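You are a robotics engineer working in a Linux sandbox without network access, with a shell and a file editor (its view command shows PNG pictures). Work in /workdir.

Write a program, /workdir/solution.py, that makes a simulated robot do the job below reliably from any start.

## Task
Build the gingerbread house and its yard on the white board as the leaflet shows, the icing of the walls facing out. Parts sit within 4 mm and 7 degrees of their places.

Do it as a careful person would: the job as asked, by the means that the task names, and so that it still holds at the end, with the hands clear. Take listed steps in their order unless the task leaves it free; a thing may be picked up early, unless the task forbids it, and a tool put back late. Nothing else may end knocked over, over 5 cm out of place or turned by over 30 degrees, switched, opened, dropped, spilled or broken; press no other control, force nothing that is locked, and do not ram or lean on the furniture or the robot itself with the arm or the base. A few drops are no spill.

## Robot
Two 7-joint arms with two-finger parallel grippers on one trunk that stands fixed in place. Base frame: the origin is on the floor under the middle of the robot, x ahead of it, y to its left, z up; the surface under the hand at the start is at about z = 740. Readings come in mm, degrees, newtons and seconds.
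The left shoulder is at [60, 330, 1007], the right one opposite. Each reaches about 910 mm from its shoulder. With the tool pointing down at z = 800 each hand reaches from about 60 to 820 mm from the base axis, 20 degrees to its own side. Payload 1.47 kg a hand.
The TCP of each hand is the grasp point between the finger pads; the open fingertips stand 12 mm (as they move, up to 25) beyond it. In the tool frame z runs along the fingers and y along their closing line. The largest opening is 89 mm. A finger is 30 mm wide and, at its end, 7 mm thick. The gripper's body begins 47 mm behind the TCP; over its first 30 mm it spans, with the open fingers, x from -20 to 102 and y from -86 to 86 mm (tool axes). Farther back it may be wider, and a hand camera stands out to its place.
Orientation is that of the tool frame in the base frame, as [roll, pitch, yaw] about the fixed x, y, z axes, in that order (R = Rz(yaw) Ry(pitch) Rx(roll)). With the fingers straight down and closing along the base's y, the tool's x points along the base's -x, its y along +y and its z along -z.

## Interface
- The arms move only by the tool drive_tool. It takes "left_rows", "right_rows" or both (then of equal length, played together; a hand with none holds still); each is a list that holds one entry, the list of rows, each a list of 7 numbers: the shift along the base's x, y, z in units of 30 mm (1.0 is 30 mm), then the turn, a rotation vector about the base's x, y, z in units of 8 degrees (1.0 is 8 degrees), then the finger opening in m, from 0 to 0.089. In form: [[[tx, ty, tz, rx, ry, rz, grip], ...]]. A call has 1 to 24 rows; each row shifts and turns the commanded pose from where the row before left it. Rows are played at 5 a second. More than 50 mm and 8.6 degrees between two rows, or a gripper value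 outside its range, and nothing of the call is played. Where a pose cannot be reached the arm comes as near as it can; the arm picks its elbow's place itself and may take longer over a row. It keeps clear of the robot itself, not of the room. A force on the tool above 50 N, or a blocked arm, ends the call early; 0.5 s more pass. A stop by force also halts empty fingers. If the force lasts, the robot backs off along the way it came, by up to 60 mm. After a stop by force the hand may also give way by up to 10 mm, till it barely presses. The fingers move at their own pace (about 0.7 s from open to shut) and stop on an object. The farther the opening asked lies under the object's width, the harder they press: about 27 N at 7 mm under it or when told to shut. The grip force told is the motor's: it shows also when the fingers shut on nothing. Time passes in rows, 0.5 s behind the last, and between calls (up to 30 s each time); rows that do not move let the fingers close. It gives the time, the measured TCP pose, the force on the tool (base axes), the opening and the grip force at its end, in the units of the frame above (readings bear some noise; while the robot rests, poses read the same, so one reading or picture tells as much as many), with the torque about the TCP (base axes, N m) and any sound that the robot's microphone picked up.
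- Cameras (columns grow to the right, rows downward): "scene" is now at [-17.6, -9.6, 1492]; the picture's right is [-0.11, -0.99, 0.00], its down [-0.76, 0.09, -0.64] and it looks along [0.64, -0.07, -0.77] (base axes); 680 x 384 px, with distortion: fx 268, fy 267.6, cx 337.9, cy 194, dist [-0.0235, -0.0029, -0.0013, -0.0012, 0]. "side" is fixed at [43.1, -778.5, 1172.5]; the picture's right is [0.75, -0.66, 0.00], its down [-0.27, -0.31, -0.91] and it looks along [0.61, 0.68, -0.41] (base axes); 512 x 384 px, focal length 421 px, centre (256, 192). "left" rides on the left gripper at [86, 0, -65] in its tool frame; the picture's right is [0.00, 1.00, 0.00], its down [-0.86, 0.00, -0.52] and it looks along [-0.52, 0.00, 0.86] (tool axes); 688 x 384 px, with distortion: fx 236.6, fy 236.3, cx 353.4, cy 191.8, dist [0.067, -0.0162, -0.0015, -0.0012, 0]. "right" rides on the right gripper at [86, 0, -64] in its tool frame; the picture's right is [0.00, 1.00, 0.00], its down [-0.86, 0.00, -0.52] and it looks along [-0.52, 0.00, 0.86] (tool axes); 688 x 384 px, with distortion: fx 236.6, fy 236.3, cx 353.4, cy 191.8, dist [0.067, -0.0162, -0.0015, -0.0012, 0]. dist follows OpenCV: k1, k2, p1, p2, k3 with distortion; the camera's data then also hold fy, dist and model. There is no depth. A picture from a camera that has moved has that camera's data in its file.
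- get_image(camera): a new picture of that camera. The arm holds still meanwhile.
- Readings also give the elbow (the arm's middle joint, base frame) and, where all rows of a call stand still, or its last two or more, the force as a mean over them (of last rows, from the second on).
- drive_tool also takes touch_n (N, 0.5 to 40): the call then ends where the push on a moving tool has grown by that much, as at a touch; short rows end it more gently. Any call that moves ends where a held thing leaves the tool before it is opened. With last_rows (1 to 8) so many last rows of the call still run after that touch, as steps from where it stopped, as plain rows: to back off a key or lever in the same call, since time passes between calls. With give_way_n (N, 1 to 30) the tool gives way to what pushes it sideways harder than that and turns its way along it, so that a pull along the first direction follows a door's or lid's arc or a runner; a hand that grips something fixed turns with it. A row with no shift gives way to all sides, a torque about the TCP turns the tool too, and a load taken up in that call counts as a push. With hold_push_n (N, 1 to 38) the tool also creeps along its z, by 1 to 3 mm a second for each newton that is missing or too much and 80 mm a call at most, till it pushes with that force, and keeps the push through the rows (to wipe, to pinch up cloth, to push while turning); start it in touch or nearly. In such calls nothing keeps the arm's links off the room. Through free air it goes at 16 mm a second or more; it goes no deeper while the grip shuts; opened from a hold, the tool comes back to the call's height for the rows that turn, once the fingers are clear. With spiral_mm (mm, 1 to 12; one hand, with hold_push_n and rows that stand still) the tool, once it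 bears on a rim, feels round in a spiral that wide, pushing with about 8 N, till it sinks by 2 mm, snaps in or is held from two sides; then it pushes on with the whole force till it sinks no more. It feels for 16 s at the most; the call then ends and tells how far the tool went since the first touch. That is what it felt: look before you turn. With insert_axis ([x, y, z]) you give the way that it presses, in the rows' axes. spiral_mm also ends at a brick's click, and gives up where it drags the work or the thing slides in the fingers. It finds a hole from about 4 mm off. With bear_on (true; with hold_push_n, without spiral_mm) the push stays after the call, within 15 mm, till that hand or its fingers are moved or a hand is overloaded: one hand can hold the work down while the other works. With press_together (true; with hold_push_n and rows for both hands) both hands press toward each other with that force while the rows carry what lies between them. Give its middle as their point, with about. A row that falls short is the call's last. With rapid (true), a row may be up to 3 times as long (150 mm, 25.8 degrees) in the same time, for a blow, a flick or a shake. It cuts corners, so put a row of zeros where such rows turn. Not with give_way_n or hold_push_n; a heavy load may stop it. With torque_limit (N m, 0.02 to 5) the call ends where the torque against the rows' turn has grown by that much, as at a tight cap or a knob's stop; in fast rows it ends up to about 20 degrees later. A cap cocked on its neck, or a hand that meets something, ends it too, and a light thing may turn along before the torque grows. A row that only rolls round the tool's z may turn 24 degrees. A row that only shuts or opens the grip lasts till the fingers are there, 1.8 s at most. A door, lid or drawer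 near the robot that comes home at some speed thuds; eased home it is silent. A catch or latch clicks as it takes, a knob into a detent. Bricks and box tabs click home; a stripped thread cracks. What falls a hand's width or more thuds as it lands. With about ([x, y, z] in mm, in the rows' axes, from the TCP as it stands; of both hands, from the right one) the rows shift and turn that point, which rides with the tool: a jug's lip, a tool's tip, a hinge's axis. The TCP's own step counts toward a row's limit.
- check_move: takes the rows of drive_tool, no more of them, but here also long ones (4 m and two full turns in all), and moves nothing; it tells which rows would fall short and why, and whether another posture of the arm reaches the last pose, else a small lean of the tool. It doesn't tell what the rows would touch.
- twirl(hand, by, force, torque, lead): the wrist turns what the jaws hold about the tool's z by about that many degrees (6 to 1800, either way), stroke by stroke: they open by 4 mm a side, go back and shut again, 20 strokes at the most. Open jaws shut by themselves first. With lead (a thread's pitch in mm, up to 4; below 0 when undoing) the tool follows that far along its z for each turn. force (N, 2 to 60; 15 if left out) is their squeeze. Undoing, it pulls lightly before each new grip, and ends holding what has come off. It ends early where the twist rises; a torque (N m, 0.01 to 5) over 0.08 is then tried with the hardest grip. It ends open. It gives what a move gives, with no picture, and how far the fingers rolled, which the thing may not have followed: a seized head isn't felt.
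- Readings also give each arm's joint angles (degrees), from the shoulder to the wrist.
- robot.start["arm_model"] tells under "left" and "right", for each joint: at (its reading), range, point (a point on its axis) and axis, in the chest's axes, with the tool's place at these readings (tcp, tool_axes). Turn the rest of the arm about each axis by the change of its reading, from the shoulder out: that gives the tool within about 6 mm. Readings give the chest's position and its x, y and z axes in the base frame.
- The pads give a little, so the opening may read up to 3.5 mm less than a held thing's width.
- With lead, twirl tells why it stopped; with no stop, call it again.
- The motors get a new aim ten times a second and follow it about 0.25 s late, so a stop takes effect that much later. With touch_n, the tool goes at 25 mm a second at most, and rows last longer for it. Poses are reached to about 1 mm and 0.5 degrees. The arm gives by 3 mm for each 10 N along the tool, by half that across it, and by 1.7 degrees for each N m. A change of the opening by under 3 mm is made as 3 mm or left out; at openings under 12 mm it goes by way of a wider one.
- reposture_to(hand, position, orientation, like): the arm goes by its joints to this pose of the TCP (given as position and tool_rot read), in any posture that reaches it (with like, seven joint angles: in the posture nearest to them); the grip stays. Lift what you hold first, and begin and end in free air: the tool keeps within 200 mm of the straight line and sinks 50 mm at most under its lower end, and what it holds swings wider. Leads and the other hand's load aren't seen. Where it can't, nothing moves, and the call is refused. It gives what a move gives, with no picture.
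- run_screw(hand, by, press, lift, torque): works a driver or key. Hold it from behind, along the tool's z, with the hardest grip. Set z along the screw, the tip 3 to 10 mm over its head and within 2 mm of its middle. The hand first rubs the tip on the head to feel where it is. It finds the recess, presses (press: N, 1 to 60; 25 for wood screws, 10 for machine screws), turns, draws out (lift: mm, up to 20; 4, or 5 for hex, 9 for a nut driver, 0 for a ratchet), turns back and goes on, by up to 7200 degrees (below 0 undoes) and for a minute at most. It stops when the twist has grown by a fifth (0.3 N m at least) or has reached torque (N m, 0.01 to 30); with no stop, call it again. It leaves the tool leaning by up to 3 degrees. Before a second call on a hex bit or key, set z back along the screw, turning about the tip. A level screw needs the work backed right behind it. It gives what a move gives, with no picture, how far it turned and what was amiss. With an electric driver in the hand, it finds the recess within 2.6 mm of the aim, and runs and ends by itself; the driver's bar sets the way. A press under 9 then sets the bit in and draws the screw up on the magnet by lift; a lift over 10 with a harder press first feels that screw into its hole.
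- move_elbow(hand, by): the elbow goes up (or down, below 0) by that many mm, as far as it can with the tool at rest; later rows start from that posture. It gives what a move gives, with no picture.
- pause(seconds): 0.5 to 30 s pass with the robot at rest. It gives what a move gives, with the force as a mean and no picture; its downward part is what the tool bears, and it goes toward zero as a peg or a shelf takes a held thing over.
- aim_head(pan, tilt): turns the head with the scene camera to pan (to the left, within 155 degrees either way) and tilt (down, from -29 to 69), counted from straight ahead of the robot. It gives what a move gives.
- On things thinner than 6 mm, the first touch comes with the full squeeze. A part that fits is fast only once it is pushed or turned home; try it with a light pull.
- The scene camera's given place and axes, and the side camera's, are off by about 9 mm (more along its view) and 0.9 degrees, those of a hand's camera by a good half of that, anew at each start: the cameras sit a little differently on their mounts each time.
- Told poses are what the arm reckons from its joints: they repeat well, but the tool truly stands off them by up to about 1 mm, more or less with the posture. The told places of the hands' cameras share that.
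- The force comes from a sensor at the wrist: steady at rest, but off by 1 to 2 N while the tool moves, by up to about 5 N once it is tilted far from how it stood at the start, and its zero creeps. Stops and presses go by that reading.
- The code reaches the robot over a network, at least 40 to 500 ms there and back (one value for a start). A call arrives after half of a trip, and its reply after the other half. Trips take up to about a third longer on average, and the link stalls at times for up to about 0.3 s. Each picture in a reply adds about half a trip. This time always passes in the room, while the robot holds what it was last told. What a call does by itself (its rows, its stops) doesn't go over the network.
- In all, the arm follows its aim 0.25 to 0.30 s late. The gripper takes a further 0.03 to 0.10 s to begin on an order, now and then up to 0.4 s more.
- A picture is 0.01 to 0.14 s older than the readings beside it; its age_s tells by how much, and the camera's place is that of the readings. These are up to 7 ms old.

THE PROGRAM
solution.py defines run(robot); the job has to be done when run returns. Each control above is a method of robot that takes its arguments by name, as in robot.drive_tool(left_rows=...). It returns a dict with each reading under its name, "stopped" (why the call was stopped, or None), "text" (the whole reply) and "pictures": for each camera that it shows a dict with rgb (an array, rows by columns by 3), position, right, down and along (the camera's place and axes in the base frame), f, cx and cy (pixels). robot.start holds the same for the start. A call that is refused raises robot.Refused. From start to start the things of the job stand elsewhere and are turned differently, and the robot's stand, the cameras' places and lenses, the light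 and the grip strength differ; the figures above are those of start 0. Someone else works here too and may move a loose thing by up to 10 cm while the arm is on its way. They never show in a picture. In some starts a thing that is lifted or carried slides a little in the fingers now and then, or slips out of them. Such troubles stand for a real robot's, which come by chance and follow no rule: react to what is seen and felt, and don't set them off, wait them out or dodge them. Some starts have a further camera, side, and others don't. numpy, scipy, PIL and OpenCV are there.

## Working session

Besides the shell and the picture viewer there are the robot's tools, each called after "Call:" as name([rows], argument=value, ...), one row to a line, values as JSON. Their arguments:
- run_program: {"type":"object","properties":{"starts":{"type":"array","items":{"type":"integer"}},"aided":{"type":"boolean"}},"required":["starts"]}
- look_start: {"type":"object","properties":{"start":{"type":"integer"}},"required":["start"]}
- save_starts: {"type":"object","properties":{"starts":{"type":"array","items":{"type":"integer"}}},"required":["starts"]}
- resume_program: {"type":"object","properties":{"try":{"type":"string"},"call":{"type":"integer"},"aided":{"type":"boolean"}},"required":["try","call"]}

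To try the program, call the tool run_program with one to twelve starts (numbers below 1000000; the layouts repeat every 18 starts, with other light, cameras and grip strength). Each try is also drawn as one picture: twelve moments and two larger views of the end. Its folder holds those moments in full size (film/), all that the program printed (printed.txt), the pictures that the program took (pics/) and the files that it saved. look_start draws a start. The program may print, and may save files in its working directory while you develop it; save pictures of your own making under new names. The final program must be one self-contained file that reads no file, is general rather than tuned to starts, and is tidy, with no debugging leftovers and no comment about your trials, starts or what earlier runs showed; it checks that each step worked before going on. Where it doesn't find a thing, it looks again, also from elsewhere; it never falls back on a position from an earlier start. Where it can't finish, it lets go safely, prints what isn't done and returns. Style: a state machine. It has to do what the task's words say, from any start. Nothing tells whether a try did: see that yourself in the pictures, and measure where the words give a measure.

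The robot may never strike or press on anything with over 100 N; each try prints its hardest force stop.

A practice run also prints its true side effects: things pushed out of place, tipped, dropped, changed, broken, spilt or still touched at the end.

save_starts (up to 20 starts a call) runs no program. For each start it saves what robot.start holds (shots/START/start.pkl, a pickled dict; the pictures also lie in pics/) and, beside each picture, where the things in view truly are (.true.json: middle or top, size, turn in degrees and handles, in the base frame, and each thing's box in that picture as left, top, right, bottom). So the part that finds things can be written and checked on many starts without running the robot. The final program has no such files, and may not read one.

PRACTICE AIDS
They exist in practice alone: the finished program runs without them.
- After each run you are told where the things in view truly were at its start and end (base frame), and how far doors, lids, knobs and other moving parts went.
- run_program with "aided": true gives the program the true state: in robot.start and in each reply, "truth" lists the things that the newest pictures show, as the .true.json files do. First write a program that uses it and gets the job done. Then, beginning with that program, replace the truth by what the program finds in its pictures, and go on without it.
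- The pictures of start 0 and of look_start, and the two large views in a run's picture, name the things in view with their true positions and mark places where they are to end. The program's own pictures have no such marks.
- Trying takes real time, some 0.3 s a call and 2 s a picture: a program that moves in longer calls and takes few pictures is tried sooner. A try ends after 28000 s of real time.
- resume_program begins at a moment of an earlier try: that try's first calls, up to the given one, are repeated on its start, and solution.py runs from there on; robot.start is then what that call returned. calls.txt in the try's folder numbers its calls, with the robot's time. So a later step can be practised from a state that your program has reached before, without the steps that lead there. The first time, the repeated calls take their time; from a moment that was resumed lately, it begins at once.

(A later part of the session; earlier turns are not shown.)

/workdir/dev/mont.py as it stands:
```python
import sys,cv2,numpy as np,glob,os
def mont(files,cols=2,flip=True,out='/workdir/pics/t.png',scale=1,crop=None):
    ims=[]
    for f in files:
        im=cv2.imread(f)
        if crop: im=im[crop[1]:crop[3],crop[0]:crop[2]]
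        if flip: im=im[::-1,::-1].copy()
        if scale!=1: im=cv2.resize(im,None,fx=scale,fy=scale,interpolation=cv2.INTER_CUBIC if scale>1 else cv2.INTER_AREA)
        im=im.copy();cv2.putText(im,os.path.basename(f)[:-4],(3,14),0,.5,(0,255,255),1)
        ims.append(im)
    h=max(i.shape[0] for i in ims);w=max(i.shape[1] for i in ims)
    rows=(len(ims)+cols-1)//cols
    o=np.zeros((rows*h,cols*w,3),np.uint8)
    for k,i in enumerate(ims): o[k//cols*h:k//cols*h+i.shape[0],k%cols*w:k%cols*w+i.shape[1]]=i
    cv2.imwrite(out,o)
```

Call:
run_program(starts=[36,37,39,42,43,45,46,48,49,50,51,53], aided=true)

```text
start 36: the program crashed; ended at 12 s after 5 calls; force stops 0; side effects: none; picture: runs/008_start36/film.png
truly, at the start (base frame, mm): snow board middle [631.0, -120.0, 749.0], turned -96.0 degrees; window gable middle [751.0, 310.0, 802.0], turned -98.0 degrees; door gable middle [733.0, 187.0, 802.0], turned -98.0 degrees; gingerbread wall middle [704.0, 317.0, 783.0], turned -98.0 degrees; gingerbread roof middle [608.0, 318.0, 758.0], turned 75.0 degrees; tree lower half middle [665.0, -395.0, 781.0], turned -90.0 degrees; tree upper half middle [710.0, -395.0, 783.0], turned -90.0 degrees; biscuit fence middle [620.0, -395.0, 769.0], turned -90.0 degrees; candy cane middle [696.0, -327.0, 782.0], turned 0.0 degrees; gingerbread wall middle [686.0, 194.0, 783.0], turned -98.0 degrees; gingerbread roof middle [561.0, 213.0, 758.0], turned -98.0 degrees; tree lower half middle [665.0, -475.0, 781.0], turned -90.0 degrees; tree upper half middle [710.0, -475.0, 783.0], turned -90.0 degrees; biscuit fence middle [620.0, -475.0, 769.0], turned -90.0 degrees; candy cane middle [696.0, -543.0, 782.0], turned 0.0 degrees; biscuit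 chimney middle [461.0, -193.0, 762.0], turned 134.0 degrees
truly, at the end (base frame, mm): snow board middle [631.0, -120.0, 749.0], turned -96.0 degrees; window gable middle [751.0, 310.0, 802.0], turned -98.0 degrees; door gable middle [733.0, 187.0, 802.0], turned -98.0 degrees; gingerbread wall middle [704.0, 317.0, 783.0], turned -98.0 degrees; gingerbread roof middle [608.0, 318.0, 758.0], turned 75.0 degrees; tree lower half middle [665.0, -395.0, 781.0], turned -90.0 degrees; tree upper half middle [710.0, -395.0, 783.0], turned -90.0 degrees; biscuit fence middle [620.0, -395.0, 769.0], turned -90.0 degrees; candy cane middle [696.0, -327.0, 782.0], turned 0.0 degrees; gingerbread wall middle [686.0, 194.0, 783.0], turned -98.0 degrees; gingerbread roof middle [561.0, 213.0, 758.0], turned -98.0 degrees; tree lower half middle [665.0, -475.0, 781.0], turned -90.0 degrees; tree upper half middle [710.0, -475.0, 783.0], turned -90.0 degrees; biscuit fence middle [620.0, -475.0, 769.0], turned -90.0 degrees; candy cane middle [696.0, -543.0, 782.0], turned 0.0 degrees; biscuit chimney middle [461.0, -193.0, 762.0], turned 134.0 degrees
Traceback (most recent call last):
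  File "solution.py", line 223, in run
    ok=a.move(P);log(a.side,ok,a.stopped,P[:3,3],step_between(P,a.pose),a.joints,a.roll(P),a.spare_reach(P));snap(a.side,'cal',a)
                                                                                                             ~~~~^^^^^^^^^^^^^^^^
  File "solution.py", line 215, in snap
    if a: a.read(r)
          ~~~~~~^^^
  File "solution.py", line 112, in read
    self.pose = frame(reading('position'), Rotation.from_euler('xyz', reading('tool_rot'), degrees=True).as_matrix())
                      ~~~~~~~^^^^^^^^^^^^
  File "solution.py", line 110, in reading
    return np.array(reply[f'{self.side}_{name}'], float)
                    ~~~~~^^^^^^^^^^^^^^^^^^^^^^^
KeyError: 'left_position'

start 37: the program crashed; ended at 11 s after 5 calls; force stops 0; side effects: none; picture: runs/008_start37/film.png
truly, at the start (base frame, mm): snow board middle [606.0, -99.0, 749.0], turned -91.0 degrees; window gable middle [685.0, 371.0, 802.0], turned -92.0 degrees; door gable middle [680.0, 247.0, 802.0], turned -92.0 degrees; gingerbread wall middle [637.0, 373.0, 783.0], turned -92.0 degrees; gingerbread roof middle [542.0, 405.0, 758.0], turned 93.0 degrees; tree lower half middle [615.0, -345.0, 781.0], turned -90.0 degrees; tree upper half middle [660.0, -345.0, 783.0], turned -90.0 degrees; biscuit fence middle [570.0, -345.0, 769.0], turned -90.0 degrees; candy cane middle [646.0, -277.0, 782.0], turned 0.0 degrees; gingerbread wall middle [632.0, 249.0, 783.0], turned -92.0 degrees; gingerbread roof middle [500.0, 273.0, 758.0], turned -138.0 degrees; tree lower half middle [615.0, -425.0, 781.0], turned -90.0 degrees; tree upper half middle [660.0, -425.0, 783.0], turned -90.0 degrees; biscuit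 fence middle [570.0, -425.0, 769.0], turned -90.0 degrees; candy cane middle [646.0, -493.0, 782.0], turned 0.0 degrees; biscuit chimney middle [417.0, -18.0, 762.0], turned -1.0 degrees
truly, at the end (base frame, mm): snow board middle [606.0, -99.0, 749.0], turned -91.0 degrees; window gable middle [685.0, 371.0, 802.0], turned -92.0 degrees; door gable middle [680.0, 247.0, 802.0], turned -92.0 degrees; gingerbread wall middle [637.0, 373.0, 783.0], turned -92.0 degrees; gingerbread roof middle [542.0, 405.0, 758.0], turned 93.0 degrees; tree lower half middle [615.0, -345.0, 781.0], turned -90.0 degrees; tree upper half middle [660.0, -345.0, 783.0], turned -90.0 degrees; biscuit fence middle [570.0, -345.0, 769.0], turned -90.0 degrees; candy cane middle [646.0, -277.0, 782.0], turned 0.0 degrees; gingerbread wall middle [632.0, 249.0, 783.0], turned -92.0 degrees; gingerbread roof middle [500.0, 273.0, 758.0], turned -138.0 degrees; tree lower half middle [615.0, -425.0, 781.0], turned -90.0 degrees; tree upper half middle [660.0, -425.0, 783.0], turned -90.0 degrees; biscuit fence middle [570.0, -425.0, 769.0], turned -90.0 degrees; candy cane middle [646.0, -493.0, 782.0], turned 0.0 degrees; biscuit chimney middle [417.0, -18.0, 762.0], turned -1.0 degrees
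Traceback (most recent call last):
  File "solution.py", line 223, in run
    ok=a.move(P);log(a.side,ok,a.stopped,P[:3,3],step_between(P,a.pose),a.joints,a.roll(P),a.spare_reach(P));snap(a.side,'cal',a)
                                                                                                             ~~~~^^^^^^^^^^^^^^^^
  File "solution.py", line 215, in snap
    if a: a.read(r)
          ~~~~~~^^^
  File "solution.py", line 112, in read
    self.pose = frame(reading('position'), Rotation.from_euler('xyz', reading('tool_rot'), degrees=True).as_matrix())
                      ~~~~~~~^^^^^^^^^^^^
  File "solution.py", line 110, in reading
    return np.array(reply[f'{self.side}_{name}'], float)
                    ~~~~~^^^^^^^^^^^^^^^^^^^^^^^
KeyError: 'left_position'

start 39: the program crashed; ended at 12 s after 5 calls; force stops 0; side effects: none; picture: runs/008_start39/film.png
truly, at the start (base frame, mm): snow board middle [703.0, 2.0, 749.0], turned -92.0 degrees; window gable middle [788.0, 410.0, 802.0], turned -97.0 degrees; door gable middle [772.0, 287.0, 802.0], turned -97.0 degrees; gingerbread wall middle [740.0, 416.0, 783.0], turned -97.0 degrees; gingerbread roof middle [643.0, 455.0, 758.0], turned 88.0 degrees; tree lower half middle [715.0, -245.0, 781.0], turned -90.0 degrees; tree upper half middle [760.0, -245.0, 783.0], turned -90.0 degrees; biscuit fence middle [670.0, -245.0, 769.0], turned -90.0 degrees; candy cane middle [746.0, -177.0, 782.0], turned 0.0 degrees; gingerbread wall middle [724.0, 293.0, 783.0], turned -97.0 degrees; gingerbread roof middle [632.0, 315.0, 758.0], turned -84.0 degrees; tree lower half middle [715.0, -325.0, 781.0], turned -90.0 degrees; tree upper half middle [760.0, -325.0, 783.0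], turned -90.0 degrees; biscuit fence middle [670.0, -325.0, 769.0], turned -90.0 degrees; candy cane middle [746.0, -393.0, 782.0], turned 0.0 degrees; biscuit chimney middle [733.0, -520.0, 762.0], turned 53.0 degrees
truly, at the end (base frame, mm): snow board middle [703.0, 2.0, 749.0], turned -92.0 degrees; window gable middle [788.0, 410.0, 802.0], turned -97.0 degrees; door gable middle [772.0, 287.0, 802.0], turned -97.0 degrees; gingerbread wall middle [740.0, 416.0, 783.0], turned -97.0 degrees; gingerbread roof middle [643.0, 455.0, 758.0], turned 88.0 degrees; tree lower half middle [715.0, -245.0, 781.0], turned -90.0 degrees; tree upper half middle [760.0, -245.0, 783.0], turned -90.0 degrees; biscuit fence middle [670.0, -245.0, 769.0], turned -90.0 degrees; candy cane middle [746.0, -177.0, 782.0], turned 0.0 degrees; gingerbread wall middle [724.0, 293.0, 783.0], turned -97.0 degrees; gingerbread roof middle [632.0, 315.0, 758.0], turned -84.0 degrees; tree lower half middle [715.0, -325.0, 781.0], turned -90.0 degrees; tree upper half middle [760.0, -325.0, 783.0], turned -90.0 degrees; biscuit fence middle [670.0, -325.0, 769.0], turned -90.0 degrees; candy cane middle [746.0, -393.0, 782.0], turned 0.0 degrees; biscuit chimney middle [733.0, -520.0, 762.0], turned 53.0 degrees
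Traceback (most recent call last):
  File "solution.py", line 223, in run
    ok=a.move(P);log(a.side,ok,a.stopped,P[:3,3],step_between(P,a.pose),a.joints,a.roll(P),a.spare_reach(P));snap(a.side,'cal',a)
                                                                                                             ~~~~^^^^^^^^^^^^^^^^
  File "solution.py", line 215, in snap
    if a: a.read(r)
          ~~~~~~^^^
  File "solution.py", line 112, in read
    self.pose = frame(reading('position'), Rotation.from_euler('xyz', reading('tool_rot'), degrees=True).as_matrix())
                      ~~~~~~~^^^^^^^^^^^^
  File "solution.py", line 110, in reading
    return np.array(reply[f'{self.side}_{name}'], float)
                    ~~~~~^^^^^^^^^^^^^^^^^^^^^^^
KeyError: 'left_position'

start 42: the program crashed; ended at 10 s after 5 calls; force stops 0; side effects: none; picture: runs/008_start42/film.png
truly, at the start (base frame, mm): snow board middle [567.0, 31.0, 749.0], turned -100.0 degrees; window gable middle [624.0, 424.0, 802.0], turned -91.0 degrees; door gable middle [622.0, 300.0, 802.0], turned -91.0 degrees; gingerbread wall middle [576.0, 424.0, 783.0], turned -91.0 degrees; gingerbread roof middle [762.0, 499.0, 753.0], turned 50.0 degrees; tree lower half middle [565.0, -245.0, 781.0], turned -90.0 degrees; tree upper half middle [610.0, -245.0, 783.0], turned -90.0 degrees; biscuit fence middle [520.0, -245.0, 769.0], turned -90.0 degrees; candy cane middle [596.0, -177.0, 782.0], turned 0.0 degrees; gingerbread wall middle [574.0, 300.0, 783.0], turned -91.0 degrees; gingerbread roof middle [448.0, 301.0, 758.0], turned -91.0 degrees; tree lower half middle [565.0, -325.0, 781.0], turned -90.0 degrees; tree upper half middle [610.0, -325.0, 783.0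], turned -90.0 degrees; biscuit fence middle [520.0, -325.0, 769.0], turned -90.0 degrees; candy cane middle [596.0, -393.0, 782.0], turned 0.0 degrees; biscuit chimney middle [435.0, -236.0, 767.0], turned -42.0 degrees
truly, at the end (base frame, mm): snow board middle [567.0, 31.0, 749.0], turned -100.0 degrees; window gable middle [624.0, 424.0, 802.0], turned -91.0 degrees; door gable middle [622.0, 300.0, 802.0], turned -91.0 degrees; gingerbread wall middle [576.0, 424.0, 783.0], turned -91.0 degrees; gingerbread roof middle [762.0, 499.0, 753.0], turned 50.0 degrees; tree lower half middle [565.0, -245.0, 781.0], turned -90.0 degrees; tree upper half middle [610.0, -245.0, 783.0], turned -90.0 degrees; biscuit fence middle [520.0, -245.0, 769.0], turned -90.0 degrees; candy cane middle [596.0, -177.0, 782.0], turned 0.0 degrees; gingerbread wall middle [574.0, 300.0, 783.0], turned -91.0 degrees; gingerbread roof middle [448.0, 301.0, 758.0], turned -91.0 degrees; tree lower half middle [565.0, -325.0, 781.0], turned -90.0 degrees; tree upper half middle [610.0, -325.0, 783.0], turned -90.0 degrees; biscuit fence middle [520.0, -325.0, 769.0], turned -90.0 degrees; candy cane middle [596.0, -393.0, 782.0], turned 0.0 degrees; biscuit chimney middle [435.0, -236.0, 767.0], turned -42.0 degrees
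Traceback (most recent call last):
  File "solution.py", line 223, in run
    ok=a.move(P);log(a.side,ok,a.stopped,P[:3,3],step_between(P,a.pose),a.joints,a.roll(P),a.spare_reach(P));snap(a.side,'cal',a)
                                                                                                             ~~~~^^^^^^^^^^^^^^^^
  File "solution.py", line 215, in snap
    if a: a.read(r)
          ~~~~~~^^^
  File "solution.py", line 112, in read
    self.pose = frame(reading('position'), Rotation.from_euler('xyz', reading('tool_rot'), degrees=True).as_matrix())
                      ~~~~~~~^^^^^^^^^^^^
  File "solution.py", line 110, in reading
    return np.array(reply[f'{self.side}_{name}'], float)
                    ~~~~~^^^^^^^^^^^^^^^^^^^^^^^
KeyError: 'left_position'

start 43: the program crashed; ended at 10 s after 5 calls; force stops 0; side effects: none; picture: runs/008_start43/film.png
truly, at the start (base frame, mm): snow board middle [577.0, -12.0, 749.0], turned -89.0 degrees; window gable middle [692.0, 497.0, 802.0], turned -63.0 degrees; door gable middle [749.0, 387.0, 802.0], turned -63.0 degrees; gingerbread wall middle [649.0, 475.0, 783.0], turned -63.0 degrees; gingerbread roof middle [538.0, 417.0, 758.0], turned -63.0 degrees; tree lower half middle [615.0, -295.0, 781.0], turned -90.0 degrees; tree upper half middle [660.0, -295.0, 783.0], turned -90.0 degrees; biscuit fence middle [570.0, -295.0, 769.0], turned -90.0 degrees; candy cane middle [646.0, -227.0, 782.0], turned 0.0 degrees; gingerbread wall middle [707.0, 365.0, 783.0], turned -63.0 degrees; gingerbread roof middle [595.0, 307.0, 758.0], turned -63.0 degrees; tree lower half middle [615.0, -375.0, 781.0], turned -90.0 degrees; tree upper half middle [660.0, -375.0, 783.0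], turned -90.0 degrees; biscuit fence middle [570.0, -375.0, 769.0], turned -90.0 degrees; candy cane middle [646.0, -443.0, 782.0], turned 0.0 degrees; biscuit chimney middle [489.0, -399.0, 767.0], turned -146.0 degrees
truly, at the end (base frame, mm): snow board middle [577.0, -12.0, 749.0], turned -89.0 degrees; window gable middle [692.0, 497.0, 802.0], turned -63.0 degrees; door gable middle [749.0, 387.0, 802.0], turned -63.0 degrees; gingerbread wall middle [649.0, 475.0, 783.0], turned -63.0 degrees; gingerbread roof middle [538.0, 417.0, 758.0], turned -63.0 degrees; tree lower half middle [615.0, -295.0, 781.0], turned -90.0 degrees; tree upper half middle [660.0, -295.0, 783.0], turned -90.0 degrees; biscuit fence middle [570.0, -295.0, 769.0], turned -90.0 degrees; candy cane middle [646.0, -227.0, 782.0], turned 0.0 degrees; gingerbread wall middle [707.0, 365.0, 783.0], turned -63.0 degrees; gingerbread roof middle [595.0, 307.0, 758.0], turned -63.0 degrees; tree lower half middle [615.0, -375.0, 781.0], turned -90.0 degrees; tree upper half middle [660.0, -375.0, 783.0], turned -90.0 degrees; biscuit fence middle [570.0, -375.0, 769.0], turned -90.0 degrees; candy cane middle [646.0, -443.0, 782.0], turned 0.0 degrees; biscuit chimney middle [489.0, -399.0, 767.0], turned -146.0 degrees
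Traceback (most recent call last):
  File "solution.py", line 223, in run
    ok=a.move(P);log(a.side,ok,a.stopped,P[:3,3],step_between(P,a.pose),a.joints,a.roll(P),a.spare_reach(P));snap(a.side,'cal',a)
                                                                                                             ~~~~^^^^^^^^^^^^^^^^
  File "solution.py", line 215, in snap
    if a: a.read(r)
          ~~~~~~^^^
  File "solution.py", line 112, in read
    self.pose = frame(reading('position'), Rotation.from_euler('xyz', reading('tool_rot'), degrees=True).as_matrix())
                      ~~~~~~~^^^^^^^^^^^^
  File "solution.py", line 110, in reading
    return np.array(reply[f'{self.side}_{name}'], float)
                    ~~~~~^^^^^^^^^^^^^^^^^^^^^^^
KeyError: 'left_position'

start 45: the program crashed; ended at 13 s after 5 calls; force stops 0; side effects: none; picture: runs/008_start45/film.png
truly, at the start (base frame, mm): snow board middle [522.0, -93.0, 749.0], turned -92.0 degrees; window gable middle [598.0, 273.0, 802.0], turned -93.0 degrees; door gable middle [592.0, 149.0, 802.0], turned -93.0 degrees; gingerbread wall middle [550.0, 276.0, 783.0], turned -93.0 degrees; gingerbread roof middle [425.0, 283.0, 758.0], turned -93.0 degrees; tree lower half middle [515.0, -345.0, 781.0], turned -90.0 degrees; tree upper half middle [560.0, -345.0, 783.0], turned -90.0 degrees; biscuit fence middle [470.0, -345.0, 769.0], turned -90.0 degrees; candy cane middle [546.0, -277.0, 782.0], turned 0.0 degrees; gingerbread wall middle [544.0, 152.0, 783.0], turned -93.0 degrees; gingerbread roof middle [455.0, 126.0, 758.0], turned -90.0 degrees; tree lower half middle [515.0, -425.0, 781.0], turned -90.0 degrees; tree upper half middle [560.0, -425.0, 783.0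], turned -90.0 degrees; biscuit fence middle [470.0, -425.0, 769.0], turned -90.0 degrees; candy cane middle [546.0, -493.0, 782.0], turned 0.0 degrees; biscuit chimney middle [393.0, -570.0, 762.0], turned 43.0 degrees
truly, at the end (base frame, mm): snow board middle [522.0, -93.0, 749.0], turned -92.0 degrees; window gable middle [598.0, 273.0, 802.0], turned -93.0 degrees; door gable middle [592.0, 149.0, 802.0], turned -93.0 degrees; gingerbread wall middle [550.0, 276.0, 783.0], turned -93.0 degrees; gingerbread roof middle [425.0, 283.0, 758.0], turned -93.0 degrees; tree lower half middle [515.0, -345.0, 781.0], turned -90.0 degrees; tree upper half middle [560.0, -345.0, 783.0], turned -90.0 degrees; biscuit fence middle [470.0, -345.0, 769.0], turned -90.0 degrees; candy cane middle [546.0, -277.0, 782.0], turned 0.0 degrees; gingerbread wall middle [544.0, 152.0, 783.0], turned -93.0 degrees; gingerbread roof middle [455.0, 126.0, 758.0], turned -90.0 degrees; tree lower half middle [515.0, -425.0, 781.0], turned -90.0 degrees; tree upper half middle [560.0, -425.0, 783.0], turned -90.0 degrees; biscuit fence middle [470.0, -425.0, 769.0], turned -90.0 degrees; candy cane middle [546.0, -493.0, 782.0], turned 0.0 degrees; biscuit chimney middle [393.0, -570.0, 762.0], turned 43.0 degrees
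Traceback (most recent call last):
  File "solution.py", line 223, in run
    ok=a.move(P);log(a.side,ok,a.stopped,P[:3,3],step_between(P,a.pose),a.joints,a.roll(P),a.spare_reach(P));snap(a.side,'cal',a)
                                                                                                             ~~~~^^^^^^^^^^^^^^^^
  File "solution.py", line 215, in snap
    if a: a.read(r)
          ~~~~~~^^^
  File "solution.py", line 112, in read
    self.pose = frame(reading('position'), Rotation.from_euler('xyz', reading('tool_rot'), degrees=True).as_matrix())
                      ~~~~~~~^^^^^^^^^^^^
  File "solution.py", line 110, in reading
    return np.array(reply[f'{self.side}_{name}'], float)
                    ~~~~~^^^^^^^^^^^^^^^^^^^^^^^
KeyError: 'left_position'

start 46: the program crashed; ended at 11 s after 5 calls; force stops 0; side effects: none; picture: runs/008_start46/film.png
truly, at the start (base frame, mm): snow board middle [529.0, -42.0, 749.0], turned -87.0 degrees; window gable middle [674.0, 311.0, 802.0], turned -97.0 degrees; door gable middle [659.0, 188.0, 802.0], turned -97.0 degrees; gingerbread wall middle [627.0, 317.0, 783.0], turned -97.0 degrees; gingerbread roof middle [502.0, 332.0, 758.0], turned -97.0 degrees; tree lower half middle [565.0, -295.0, 781.0], turned -90.0 degrees; tree upper half middle [610.0, -295.0, 783.0], turned -90.0 degrees; biscuit fence middle [520.0, -295.0, 769.0], turned -90.0 degrees; candy cane middle [596.0, -227.0, 782.0], turned 0.0 degrees; gingerbread wall middle [612.0, 194.0, 783.0], turned -97.0 degrees; gingerbread roof middle [482.0, 236.0, 758.0], turned 91.0 degrees; tree lower half middle [565.0, -375.0, 781.0], turned -90.0 degrees; tree upper half middle [610.0, -375.0, 783.0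], turned -90.0 degrees; biscuit fence middle [520.0, -375.0, 769.0], turned -90.0 degrees; candy cane middle [596.0, -443.0, 782.0], turned 0.0 degrees; biscuit chimney middle [818.0, -329.0, 762.0], turned -159.0 degrees
truly, at the end (base frame, mm): snow board middle [529.0, -42.0, 749.0], turned -87.0 degrees; window gable middle [674.0, 311.0, 802.0], turned -97.0 degrees; door gable middle [659.0, 188.0, 802.0], turned -97.0 degrees; gingerbread wall middle [627.0, 317.0, 783.0], turned -97.0 degrees; gingerbread roof middle [502.0, 332.0, 758.0], turned -97.0 degrees; tree lower half middle [565.0, -295.0, 781.0], turned -90.0 degrees; tree upper half middle [610.0, -295.0, 783.0], turned -90.0 degrees; biscuit fence middle [520.0, -295.0, 769.0], turned -90.0 degrees; candy cane middle [596.0, -227.0, 782.0], turned 0.0 degrees; gingerbread wall middle [612.0, 194.0, 783.0], turned -97.0 degrees; gingerbread roof middle [482.0, 236.0, 758.0], turned 91.0 degrees; tree lower half middle [565.0, -375.0, 781.0], turned -90.0 degrees; tree upper half middle [610.0, -375.0, 783.0], turned -90.0 degrees; biscuit fence middle [520.0, -375.0, 769.0], turned -90.0 degrees; candy cane middle [596.0, -443.0, 782.0], turned 0.0 degrees; biscuit chimney middle [818.0, -329.0, 762.0], turned -159.0 degrees
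Traceback (most recent call last):
  File "solution.py", line 223, in run
    ok=a.move(P);log(a.side,ok,a.stopped,P[:3,3],step_between(P,a.pose),a.joints,a.roll(P),a.spare_reach(P));snap(a.side,'cal',a)
                                                                                                             ~~~~^^^^^^^^^^^^^^^^
  File "solution.py", line 215, in snap
    if a: a.read(r)
          ~~~~~~^^^
  File "solution.py", line 112, in read
    self.pose = frame(reading('position'), Rotation.from_euler('xyz', reading('tool_rot'), degrees=True).as_matrix())
                      ~~~~~~~^^^^^^^^^^^^
  File "solution.py", line 110, in reading
    return np.array(reply[f'{self.side}_{name}'], float)
                    ~~~~~^^^^^^^^^^^^^^^^^^^^^^^
KeyError: 'left_position'

start 48: the program crashed; ended at 11 s after 5 calls; force stops 0; side effects: none; picture: runs/008_start48/film.png
truly, at the start (base frame, mm): snow board middle [559.0, -36.0, 749.0], turned -95.0 degrees; window gable middle [708.0, 383.0, 802.0], turned -114.0 degrees; door gable middle [658.0, 270.0, 802.0], turned -114.0 degrees; gingerbread wall middle [664.0, 403.0, 783.0], turned -114.0 degrees; gingerbread roof middle [549.0, 453.0, 758.0], turned -114.0 degrees; tree lower half middle [565.0, -295.0, 781.0], turned -90.0 degrees; tree upper half middle [610.0, -295.0, 783.0], turned -90.0 degrees; biscuit fence middle [520.0, -295.0, 769.0], turned -90.0 degrees; candy cane middle [596.0, -227.0, 782.0], turned 0.0 degrees; gingerbread wall middle [614.0, 289.0, 783.0], turned -114.0 degrees; gingerbread roof middle [499.0, 340.0, 758.0], turned -114.0 degrees; tree lower half middle [565.0, -375.0, 781.0], turned -90.0 degrees; tree upper half middle [610.0, -375.0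, 783.0], turned -90.0 degrees; biscuit fence middle [520.0, -375.0, 769.0], turned -90.0 degrees; candy cane middle [596.0, -443.0, 782.0], turned 0.0 degrees; biscuit chimney middle [353.0, -251.0, 762.0], turned -121.0 degrees
truly, at the end (base frame, mm): snow board middle [559.0, -36.0, 749.0], turned -95.0 degrees; window gable middle [708.0, 383.0, 802.0], turned -114.0 degrees; door gable middle [658.0, 270.0, 802.0], turned -114.0 degrees; gingerbread wall middle [664.0, 403.0, 783.0], turned -114.0 degrees; gingerbread roof middle [549.0, 453.0, 758.0], turned -114.0 degrees; tree lower half middle [565.0, -295.0, 781.0], turned -90.0 degrees; tree upper half middle [610.0, -295.0, 783.0], turned -90.0 degrees; biscuit fence middle [520.0, -295.0, 769.0], turned -90.0 degrees; candy cane middle [596.0, -227.0, 782.0], turned 0.0 degrees; gingerbread wall middle [614.0, 289.0, 783.0], turned -114.0 degrees; gingerbread roof middle [499.0, 340.0, 758.0], turned -114.0 degrees; tree lower half middle [565.0, -375.0, 781.0], turned -90.0 degrees; tree upper half middle [610.0, -375.0, 783.0], turned -90.0 degrees; biscuit fence middle [520.0, -375.0, 769.0], turned -90.0 degrees; candy cane middle [596.0, -443.0, 782.0], turned 0.0 degrees; biscuit chimney middle [353.0, -251.0, 762.0], turned -121.0 degrees
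Traceback (most recent call last):
  File "solution.py", line 223, in run
    ok=a.move(P);log(a.side,ok,a.stopped,P[:3,3],step_between(P,a.pose),a.joints,a.roll(P),a.spare_reach(P));snap(a.side,'cal',a)
                                                                                                             ~~~~^^^^^^^^^^^^^^^^
  File "solution.py", line 215, in snap
    if a: a.read(r)
          ~~~~~~^^^
  File "solution.py", line 112, in read
    self.pose = frame(reading('position'), Rotation.from_euler('xyz', reading('tool_rot'), degrees=True).as_matrix())
                      ~~~~~~~^^^^^^^^^^^^
  File "solution.py", line 110, in reading
    return np.array(reply[f'{self.side}_{name}'], float)
                    ~~~~~^^^^^^^^^^^^^^^^^^^^^^^
KeyError: 'left_position'

start 49: the program crashed; ended at 10 s after 5 calls; force stops 0; side effects: none; picture: runs/008_start49/film.png
truly, at the start (base frame, mm): snow board middle [604.0, 74.0, 749.0], turned -84.0 degrees; window gable middle [726.0, 522.0, 802.0], turned -90.0 degrees; door gable middle [725.0, 398.0, 802.0], turned -90.0 degrees; gingerbread wall middle [678.0, 523.0, 783.0], turned -90.0 degrees; gingerbread roof middle [594.0, 528.0, 758.0], turned 97.0 degrees; tree lower half middle [615.0, -195.0, 781.0], turned -90.0 degrees; tree upper half middle [660.0, -195.0, 783.0], turned -90.0 degrees; biscuit fence middle [570.0, -195.0, 769.0], turned -90.0 degrees; candy cane middle [646.0, -127.0, 782.0], turned 0.0 degrees; gingerbread wall middle [677.0, 399.0, 783.0], turned -90.0 degrees; gingerbread roof middle [551.0, 400.0, 758.0], turned -90.0 degrees; tree lower half middle [615.0, -275.0, 781.0], turned -90.0 degrees; tree upper half middle [660.0, -275.0, 783.0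], turned -90.0 degrees; biscuit fence middle [570.0, -275.0, 769.0], turned -90.0 degrees; candy cane middle [646.0, -343.0, 782.0], turned 0.0 degrees; biscuit chimney middle [430.0, 116.0, 762.0], turned 173.0 degrees
truly, at the end (base frame, mm): snow board middle [604.0, 74.0, 749.0], turned -84.0 degrees; window gable middle [726.0, 522.0, 802.0], turned -90.0 degrees; door gable middle [725.0, 398.0, 802.0], turned -90.0 degrees; gingerbread wall middle [678.0, 523.0, 783.0], turned -90.0 degrees; gingerbread roof middle [594.0, 528.0, 758.0], turned 97.0 degrees; tree lower half middle [615.0, -195.0, 781.0], turned -90.0 degrees; tree upper half middle [660.0, -195.0, 783.0], turned -90.0 degrees; biscuit fence middle [570.0, -195.0, 769.0], turned -90.0 degrees; candy cane middle [646.0, -127.0, 782.0], turned 0.0 degrees; gingerbread wall middle [677.0, 399.0, 783.0], turned -90.0 degrees; gingerbread roof middle [551.0, 400.0, 758.0], turned -90.0 degrees; tree lower half middle [615.0, -275.0, 781.0], turned -90.0 degrees; tree upper half middle [660.0, -275.0, 783.0], turned -90.0 degrees; biscuit fence middle [570.0, -275.0, 769.0], turned -90.0 degrees; candy cane middle [646.0, -343.0, 782.0], turned 0.0 degrees; biscuit chimney middle [430.0, 116.0, 762.0], turned 173.0 degrees
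Traceback (most recent call last):
  File "solution.py", line 223, in run
    ok=a.move(P);log(a.side,ok,a.stopped,P[:3,3],step_between(P,a.pose),a.joints,a.roll(P),a.spare_reach(P));snap(a.side,'cal',a)
                                                                                                             ~~~~^^^^^^^^^^^^^^^^
  File "solution.py", line 215, in snap
    if a: a.read(r)
          ~~~~~~^^^
  File "solution.py", line 112, in read
    self.pose = frame(reading('position'), Rotation.from_euler('xyz', reading('tool_rot'), degrees=True).as_matrix())
                      ~~~~~~~^^^^^^^^^^^^
  File "solution.py", line 110, in reading
    return np.array(reply[f'{self.side}_{name}'], float)
                    ~~~~~^^^^^^^^^^^^^^^^^^^^^^^
KeyError: 'left_position'

start 50: the program crashed; ended at 10 s after 5 calls; force stops 0; side effects: none; picture: runs/008_start50/film.png
truly, at the start (base frame, mm): snow board middle [640.0, -34.0, 749.0], turned -100.0 degrees; window gable middle [732.0, 390.0, 802.0], turned -88.0 degrees; door gable middle [737.0, 266.0, 802.0], turned -88.0 degrees; gingerbread wall middle [684.0, 388.0, 783.0], turned -88.0 degrees; gingerbread roof middle [537.0, 397.0, 758.0], turned 106.0 degrees; tree lower half middle [665.0, -295.0, 781.0], turned -90.0 degrees; tree upper half middle [710.0, -295.0, 783.0], turned -90.0 degrees; biscuit fence middle [620.0, -295.0, 769.0], turned -90.0 degrees; candy cane middle [696.0, -227.0, 782.0], turned 0.0 degrees; gingerbread wall middle [689.0, 264.0, 783.0], turned -88.0 degrees; gingerbread roof middle [577.0, 260.0, 758.0], turned -20.0 degrees; tree lower half middle [665.0, -375.0, 781.0], turned -90.0 degrees; tree upper half middle [710.0, -375.0,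 783.0], turned -90.0 degrees; biscuit fence middle [620.0, -375.0, 769.0], turned -90.0 degrees; candy cane middle [696.0, -443.0, 782.0], turned 0.0 degrees; biscuit chimney middle [512.0, -320.0, 767.0], turned -74.0 degrees
truly, at the end (base frame, mm): snow board middle [640.0, -34.0, 749.0], turned -100.0 degrees; window gable middle [732.0, 390.0, 802.0], turned -88.0 degrees; door gable middle [737.0, 266.0, 802.0], turned -88.0 degrees; gingerbread wall middle [684.0, 388.0, 783.0], turned -88.0 degrees; gingerbread roof middle [537.0, 397.0, 758.0], turned 106.0 degrees; tree lower half middle [665.0, -295.0, 781.0], turned -90.0 degrees; tree upper half middle [710.0, -295.0, 783.0], turned -90.0 degrees; biscuit fence middle [620.0, -295.0, 769.0], turned -90.0 degrees; candy cane middle [696.0, -227.0, 782.0], turned 0.0 degrees; gingerbread wall middle [689.0, 264.0, 783.0], turned -88.0 degrees; gingerbread roof middle [577.0, 260.0, 758.0], turned -20.0 degrees; tree lower half middle [665.0, -375.0, 781.0], turned -90.0 degrees; tree upper half middle [710.0, -375.0, 783.0], turned -90.0 degrees; biscuit fence middle [620.0, -375.0, 769.0], turned -90.0 degrees; candy cane middle [696.0, -443.0, 782.0], turned 0.0 degrees; biscuit chimney middle [512.0, -320.0, 767.0], turned -74.0 degrees
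Traceback (most recent call last):
  File "solution.py", line 223, in run
    ok=a.move(P);log(a.side,ok,a.stopped,P[:3,3],step_between(P,a.pose),a.joints,a.roll(P),a.spare_reach(P));snap(a.side,'cal',a)
                                                                                                             ~~~~^^^^^^^^^^^^^^^^
  File "solution.py", line 215, in snap
    if a: a.read(r)
          ~~~~~~^^^
  File "solution.py", line 112, in read
    self.pose = frame(reading('position'), Rotation.from_euler('xyz', reading('tool_rot'), degrees=True).as_matrix())
                      ~~~~~~~^^^^^^^^^^^^
  File "solution.py", line 110, in reading
    return np.array(reply[f'{self.side}_{name}'], float)
                    ~~~~~^^^^^^^^^^^^^^^^^^^^^^^
KeyError: 'left_position'

start 51: the program crashed; ended at 10 s after 5 calls; force stops 0; side effects: none; picture: runs/008_start51/film.png
truly, at the start (base frame, mm): snow board middle [722.0, 45.0, 749.0], turned -108.0 degrees; window gable middle [817.0, 418.0, 802.0], turned -108.0 degrees; door gable middle [778.0, 301.0, 802.0], turned -108.0 degrees; gingerbread wall middle [771.0, 434.0, 783.0], turned -108.0 degrees; gingerbread roof middle [648.0, 473.0, 758.0], turned 117.0 degrees; tree lower half middle [715.0, -245.0, 781.0], turned -90.0 degrees; tree upper half middle [760.0, -245.0, 783.0], turned -90.0 degrees; biscuit fence middle [670.0, -245.0, 769.0], turned -90.0 degrees; candy cane middle [746.0, -177.0, 782.0], turned 0.0 degrees; gingerbread wall middle [732.0, 316.0, 783.0], turned -108.0 degrees; gingerbread roof middle [613.0, 356.0, 758.0], turned -108.0 degrees; tree lower half middle [715.0, -325.0, 781.0], turned -90.0 degrees; tree upper half middle [760.0, -325.0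, 783.0], turned -90.0 degrees; biscuit fence middle [670.0, -325.0, 769.0], turned -90.0 degrees; candy cane middle [746.0, -393.0, 782.0], turned 0.0 degrees; biscuit chimney middle [525.0, -9.0, 762.0], turned 158.0 degrees
truly, at the end (base frame, mm): snow board middle [722.0, 45.0, 749.0], turned -108.0 degrees; window gable middle [817.0, 418.0, 802.0], turned -108.0 degrees; door gable middle [778.0, 301.0, 802.0], turned -108.0 degrees; gingerbread wall middle [771.0, 434.0, 783.0], turned -108.0 degrees; gingerbread roof middle [648.0, 473.0, 758.0], turned 117.0 degrees; tree lower half middle [715.0, -245.0, 781.0], turned -90.0 degrees; tree upper half middle [760.0, -245.0, 783.0], turned -90.0 degrees; biscuit fence middle [670.0, -245.0, 769.0], turned -90.0 degrees; candy cane middle [746.0, -177.0, 782.0], turned 0.0 degrees; gingerbread wall middle [732.0, 316.0, 783.0], turned -108.0 degrees; gingerbread roof middle [613.0, 356.0, 758.0], turned -108.0 degrees; tree lower half middle [715.0, -325.0, 781.0], turned -90.0 degrees; tree upper half middle [760.0, -325.0, 783.0], turned -90.0 degrees; biscuit fence middle [670.0, -325.0, 769.0], turned -90.0 degrees; candy cane middle [746.0, -393.0, 782.0], turned 0.0 degrees; biscuit chimney middle [525.0, -9.0, 762.0], turned 158.0 degrees
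Traceback (most recent call last):
  File "solution.py", line 223, in run
    ok=a.move(P);log(a.side,ok,a.stopped,P[:3,3],step_between(P,a.pose),a.joints,a.roll(P),a.spare_reach(P));snap(a.side,'cal',a)
                                                                                                             ~~~~^^^^^^^^^^^^^^^^
  File "solution.py", line 215, in snap
    if a: a.read(r)
          ~~~~~~^^^
  File "solution.py", line 112, in read
    self.pose = frame(reading('position'), Rotation.from_euler('xyz', reading('tool_rot'), degrees=True).as_matrix())
                      ~~~~~~~^^^^^^^^^^^^
  File "solution.py", line 110, in reading
    return np.array(reply[f'{self.side}_{name}'], float)
                    ~~~~~^^^^^^^^^^^^^^^^^^^^^^^
KeyError: 'left_position'

start 53: the program crashed; ended at 13 s after 5 calls; force stops 0; side effects: none; picture: runs/008_start53/film.png
truly, at the start (base frame, mm): snow board middle [547.0, -128.0, 749.0], turned -100.0 degrees; window gable middle [684.0, 263.0, 802.0], turned -94.0 degrees; door gable middle [675.0, 139.0, 802.0], turned -94.0 degrees; gingerbread wall middle [636.0, 266.0, 783.0], turned -94.0 degrees; gingerbread roof middle [508.0, 270.0, 758.0], turned 72.0 degrees; tree lower half middle [565.0, -395.0, 781.0], turned -90.0 degrees; tree upper half middle [610.0, -395.0, 783.0], turned -90.0 degrees; biscuit fence middle [520.0, -395.0, 769.0], turned -90.0 degrees; candy cane middle [596.0, -327.0, 782.0], turned 0.0 degrees; gingerbread wall middle [627.0, 142.0, 783.0], turned -94.0 degrees; gingerbread roof middle [479.0, 136.0, 758.0], turned 98.0 degrees; tree lower half middle [565.0, -475.0, 781.0], turned -90.0 degrees; tree upper half middle [610.0, -475.0, 783.0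], turned -90.0 degrees; biscuit fence middle [520.0, -475.0, 769.0], turned -90.0 degrees; candy cane middle [596.0, -543.0, 782.0], turned 0.0 degrees; biscuit chimney middle [383.0, -518.0, 766.0], turned 0.0 degrees
truly, at the end (base frame, mm): snow board middle [547.0, -128.0, 749.0], turned -100.0 degrees; window gable middle [684.0, 263.0, 802.0], turned -94.0 degrees; door gable middle [675.0, 139.0, 802.0], turned -94.0 degrees; gingerbread wall middle [636.0, 266.0, 783.0], turned -94.0 degrees; gingerbread roof middle [508.0, 270.0, 758.0], turned 72.0 degrees; tree lower half middle [565.0, -395.0, 781.0], turned -90.0 degrees; tree upper half middle [610.0, -395.0, 783.0], turned -90.0 degrees; biscuit fence middle [520.0, -395.0, 769.0], turned -90.0 degrees; candy cane middle [596.0, -327.0, 782.0], turned 0.0 degrees; gingerbread wall middle [627.0, 142.0, 783.0], turned -94.0 degrees; gingerbread roof middle [479.0, 136.0, 758.0], turned 98.0 degrees; tree lower half middle [565.0, -475.0, 781.0], turned -90.0 degrees; tree upper half middle [610.0, -475.0, 783.0], turned -90.0 degrees; biscuit fence middle [520.0, -475.0, 769.0], turned -90.0 degrees; candy cane middle [596.0, -543.0, 782.0], turned 0.0 degrees; biscuit chimney middle [383.0, -518.0, 766.0], turned 0.0 degrees
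Traceback (most recent call last):
  File "solution.py", line 223, in run
    ok=a.move(P);log(a.side,ok,a.stopped,P[:3,3],step_between(P,a.pose),a.joints,a.roll(P),a.spare_reach(P));snap(a.side,'cal',a)
                                                                                                             ~~~~^^^^^^^^^^^^^^^^
  File "solution.py", line 215, in snap
    if a: a.read(r)
          ~~~~~~^^^
  File "solution.py", line 112, in read
    self.pose = frame(reading('position'), Rotation.from_euler('xyz', reading('tool_rot'), degrees=True).as_matrix())
                      ~~~~~~~^^^^^^^^^^^^
  File "solution.py", line 110, in reading
    return np.array(reply[f'{self.side}_{name}'], float)
                    ~~~~~^^^^^^^^^^^^^^^^^^^^^^^
KeyError: 'left_position'
```

Call:
run_program(starts=[51], aided=true)

```text
start 51: the program ran to its end; ended at 70 s after 49 calls; force stops 0; side effects: none; picture: runs/009_start51/film.png
truly, at the start (base frame, mm): snow board middle [722.0, 45.0, 749.0], turned -108.0 degrees; window gable middle [817.0, 418.0, 802.0], turned -108.0 degrees; door gable middle [778.0, 301.0, 802.0], turned -108.0 degrees; gingerbread wall middle [771.0, 434.0, 783.0], turned -108.0 degrees; gingerbread roof middle [648.0, 473.0, 758.0], turned 117.0 degrees; tree lower half middle [715.0, -245.0, 781.0], turned -90.0 degrees; tree upper half middle [760.0, -245.0, 783.0], turned -90.0 degrees; biscuit fence middle [670.0, -245.0, 769.0], turned -90.0 degrees; candy cane middle [746.0, -177.0, 782.0], turned 0.0 degrees; gingerbread wall middle [732.0, 316.0, 783.0], turned -108.0 degrees; gingerbread roof middle [613.0, 356.0, 758.0], turned -108.0 degrees; tree lower half middle [715.0, -325.0, 781.0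], turned -90.0 degrees; tree upper half middle [760.0, -325.0, 783.0], turned -90.0 degrees; biscuit fence middle [670.0, -325.0, 769.0], turned -90.0 degrees; candy cane middle [746.0, -393.0, 782.0], turned 0.0 degrees; biscuit chimney middle [525.0, -9.0, 762.0], turned 158.0 degrees
truly, at the end (base frame, mm): snow board middle [722.0, 45.0, 749.0], turned -108.0 degrees; window gable middle [817.0, 418.0, 802.0], turned -108.0 degrees; door gable middle [778.0, 301.0, 802.0], turned -108.0 degrees; gingerbread wall middle [771.0, 434.0, 783.0], turned -108.0 degrees; gingerbread roof middle [648.0, 473.0, 758.0], turned 117.0 degrees; tree lower half middle [715.0, -245.0, 781.0], turned -90.0 degrees; tree upper half middle [760.0, -245.0, 783.0], turned -90.0 degrees; biscuit fence middle [670.0, -245.0, 769.0], turned -90.0 degrees; candy cane middle [746.0, -177.0, 782.0], turned 0.0 degrees; gingerbread wall middle [732.0, 316.0, 783.0], turned -108.0 degrees; gingerbread roof middle [613.0, 356.0, 758.0], turned -108.0 degrees; tree lower half middle [715.0, -325.0, 781.0], turned -90.0 degrees; tree upper half middle [760.0, -325.0, 783.0], turned -90.0 degrees; biscuit fence middle [670.0, -325.0, 769.0], turned -90.0 degrees; candy cane middle [746.0, -393.0, 782.0], turned 0.0 degrees; biscuit chimney middle [525.0, -9.0, 762.0], turned 158.0 degrees
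```

```bash
cd /workdir/dev; cut -c1-210 ../runs/009_start51/log.txt; python3 -c "
from mont import *
import glob
f=sorted(glob.glob('../runs/009_start51/pics/*.png'))
mont([x for x in f if '000' not in x][:24],4,True,'/workdir/pics/u.png',.65)
"
```

```text
True [-12.1 -29.   -0.1 138.6  -0.2  70.6 -12.1]
True [-11.5 -29.4  -0.8 138.8  -0.2  70.4 -12. ]
left True None [629.9  84.7 861.7] [ 1.2  0.1  0.2  0.2 -0.3 -0.1] [ 14.5  22.5   8.  118.9 -12.9   9.3  10.1] -1.2322367150379513e-14 216.55055162416534
left True None [665.1  33.7 890.1] [-0.   1.1  0.1  0.4 -0.3 -0. ] [29.8 33.8 -4.5 87.5  2.7 44.3 71.4] 73.03668540927636 102.66975243882746
left True None [642.   17.2 874.9] [ 0.9  0.6 -0.6  0.2 -0.3  0. ] [ 39.6  38.7  -4.7  81.9 -29.2  56.9  28.5] 12.440410678898727 89.36249342171232
left True None [680.7  62.8 898. ] [ 1.6  0.3 -0.5  0.2 -0.2  0.2] [19.9 47.7  6.4 58.5 -5.1 74.2  2.1] -6.018535996582618e-15 33.37465501716474
left True None [687.3 122.2 874.9] [ 0.7  1.1  1.1  0.3 -0.3  0.2] [ -3.   39.8  19.   82.9  18.1  53.8 -22.5] -12.440410678898745 89.3624934217122
left True None [691.1  94.1 890.1] [ 1.  -1.  -0.   0.3 -0.3  0. ] [  5.7  34.8  18.6  88.  -14.5  44.1 -64.3] -73.03668540927634 102.66975243882757
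left True None [497.6 120.3 935.4] [ 0.8  1.1  0.9  0.3 -0.1 -0. ] [  9.   -6.6  16.7 136.7   3.   29.7  -1.9] -1.3202543416796022e-14 293.0848815997412
left True None [626.3 337.4 938.2] [-0.2  1.4  0.5  0.2 -0.5 -0.1] [ -4.4   8.1   4.  119.   -2.4  33.4  44.4] 42.534061678153535 216.00602203716107
left True None [623.9 382.4 938.2] [ 2.   0.8  0.3  0.1 -0.3  0.2] [-14.    8.1   9.  119.2  -1.4  33.1 -41.4] -42.53406167815354 216.00602203716107
left True None [489.6 422.9 935.4] [-0.   1.7  1.   0.4 -0.2 -0. ] [-18.2 -15.4   6.5 145.6   2.4  29.9  -1.3] 4.405804151839902e-15 335.0090044182067
left True None [719.7 472.9 935.4] [ 1.1  1.9 -0.9  0.3 -0.2  0.2] [-16.7  28.    5.7  91.1  -4.7  41.3   3. ] 2.526375890921107e-15 112.71437808690746
right True None [634.7  -4.4 861.7] [ 0.3  1.2 -0.1  0.1  0.   0.1] [ 19.3  28.7   9.9 109.4 -14.9  12.6  10.9] -1.802527600490929e-14 176.73611921811357
right True None [696.6  -7.2 890.1] [-0.6  0.3 -0.9  0.1  0.4 -0.1] [  8.1  45.2  27.8  73.4 -23.1  51.5 -61.4] 72.85924047770635 63.47056335452612
right True None [695.8 -35.5 874.9] [ 0.  -0.5 -0.6 -0.1  0.3 -0. ] [  0.3  49.7  27.6  69.4   7.3  57.2 -15.5] 11.873588157435705 51.071682048909224
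right True None [648.    3.1 898. ] [ 0.2  0.6 -0.7  0.3  0.2 -0.2] [ 21.   47.3  15.1  60.2 -11.3  73.5   4.9] -2.3083557050348985e-14 33.46711595862189
right True None [639.5  64.  874.9] [ 0.5  1.1 -1.3  0.1 -0.   0. ] [ 40.   47.3   3.   67.2 -33.1  63.   27.1] -11.873588157435737 51.071682048909224
right True None [664.2  50.1 890.1] [ 1.  -0.8 -1.8 -0.   0.2 -0.2] [29.9 42.   3.6 73.8 -4.4 49.3 75. ] -72.85924047770638 63.47056335452601
right True None [504.1 -41.9 935.4] [ 1.5  0.2 -0.2  0.1  0.4  0. ] [ 14.9   1.4  18.1 128.1  -0.8  30.1   0.6] -4.409912463775155e-15 252.0749345628609
right True None [ 627.2 -305.4  938.2] [ 2.   0.4 -0.9  0.2  0.3 -0.2] [ -1.8   8.    4.2 119.    1.3  32.9 -43.7] 42.52776260310846 214.72682400124222
right True None [ 623.5 -260.6  938.2] [ 0.2 -1.7 -1.   0.1  0.  -0. ] [  8.8   7.9  -1.5 119.2  -1.1  32.8  43.3] -42.52776260310849 214.72682400124222
right True None [ 487.4 -350.   935.4] [ 0.5 -0.8 -0.5  0.3  0.2 -0.4] [  4.9 -18.1  -7.7 147.9  -4.   30.    2.6] 8.462504169577416e-15 345.49427617583643
right True None [ 717.8 -394.7  935.4] [ 0.6 -0.6 -1.2  0.1  0.2 -0.3] [ 2.1 25.1 -9.  95.9  6.2 39.2 -4.2] 7.785529698743311e-15 126.17166559058944
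```

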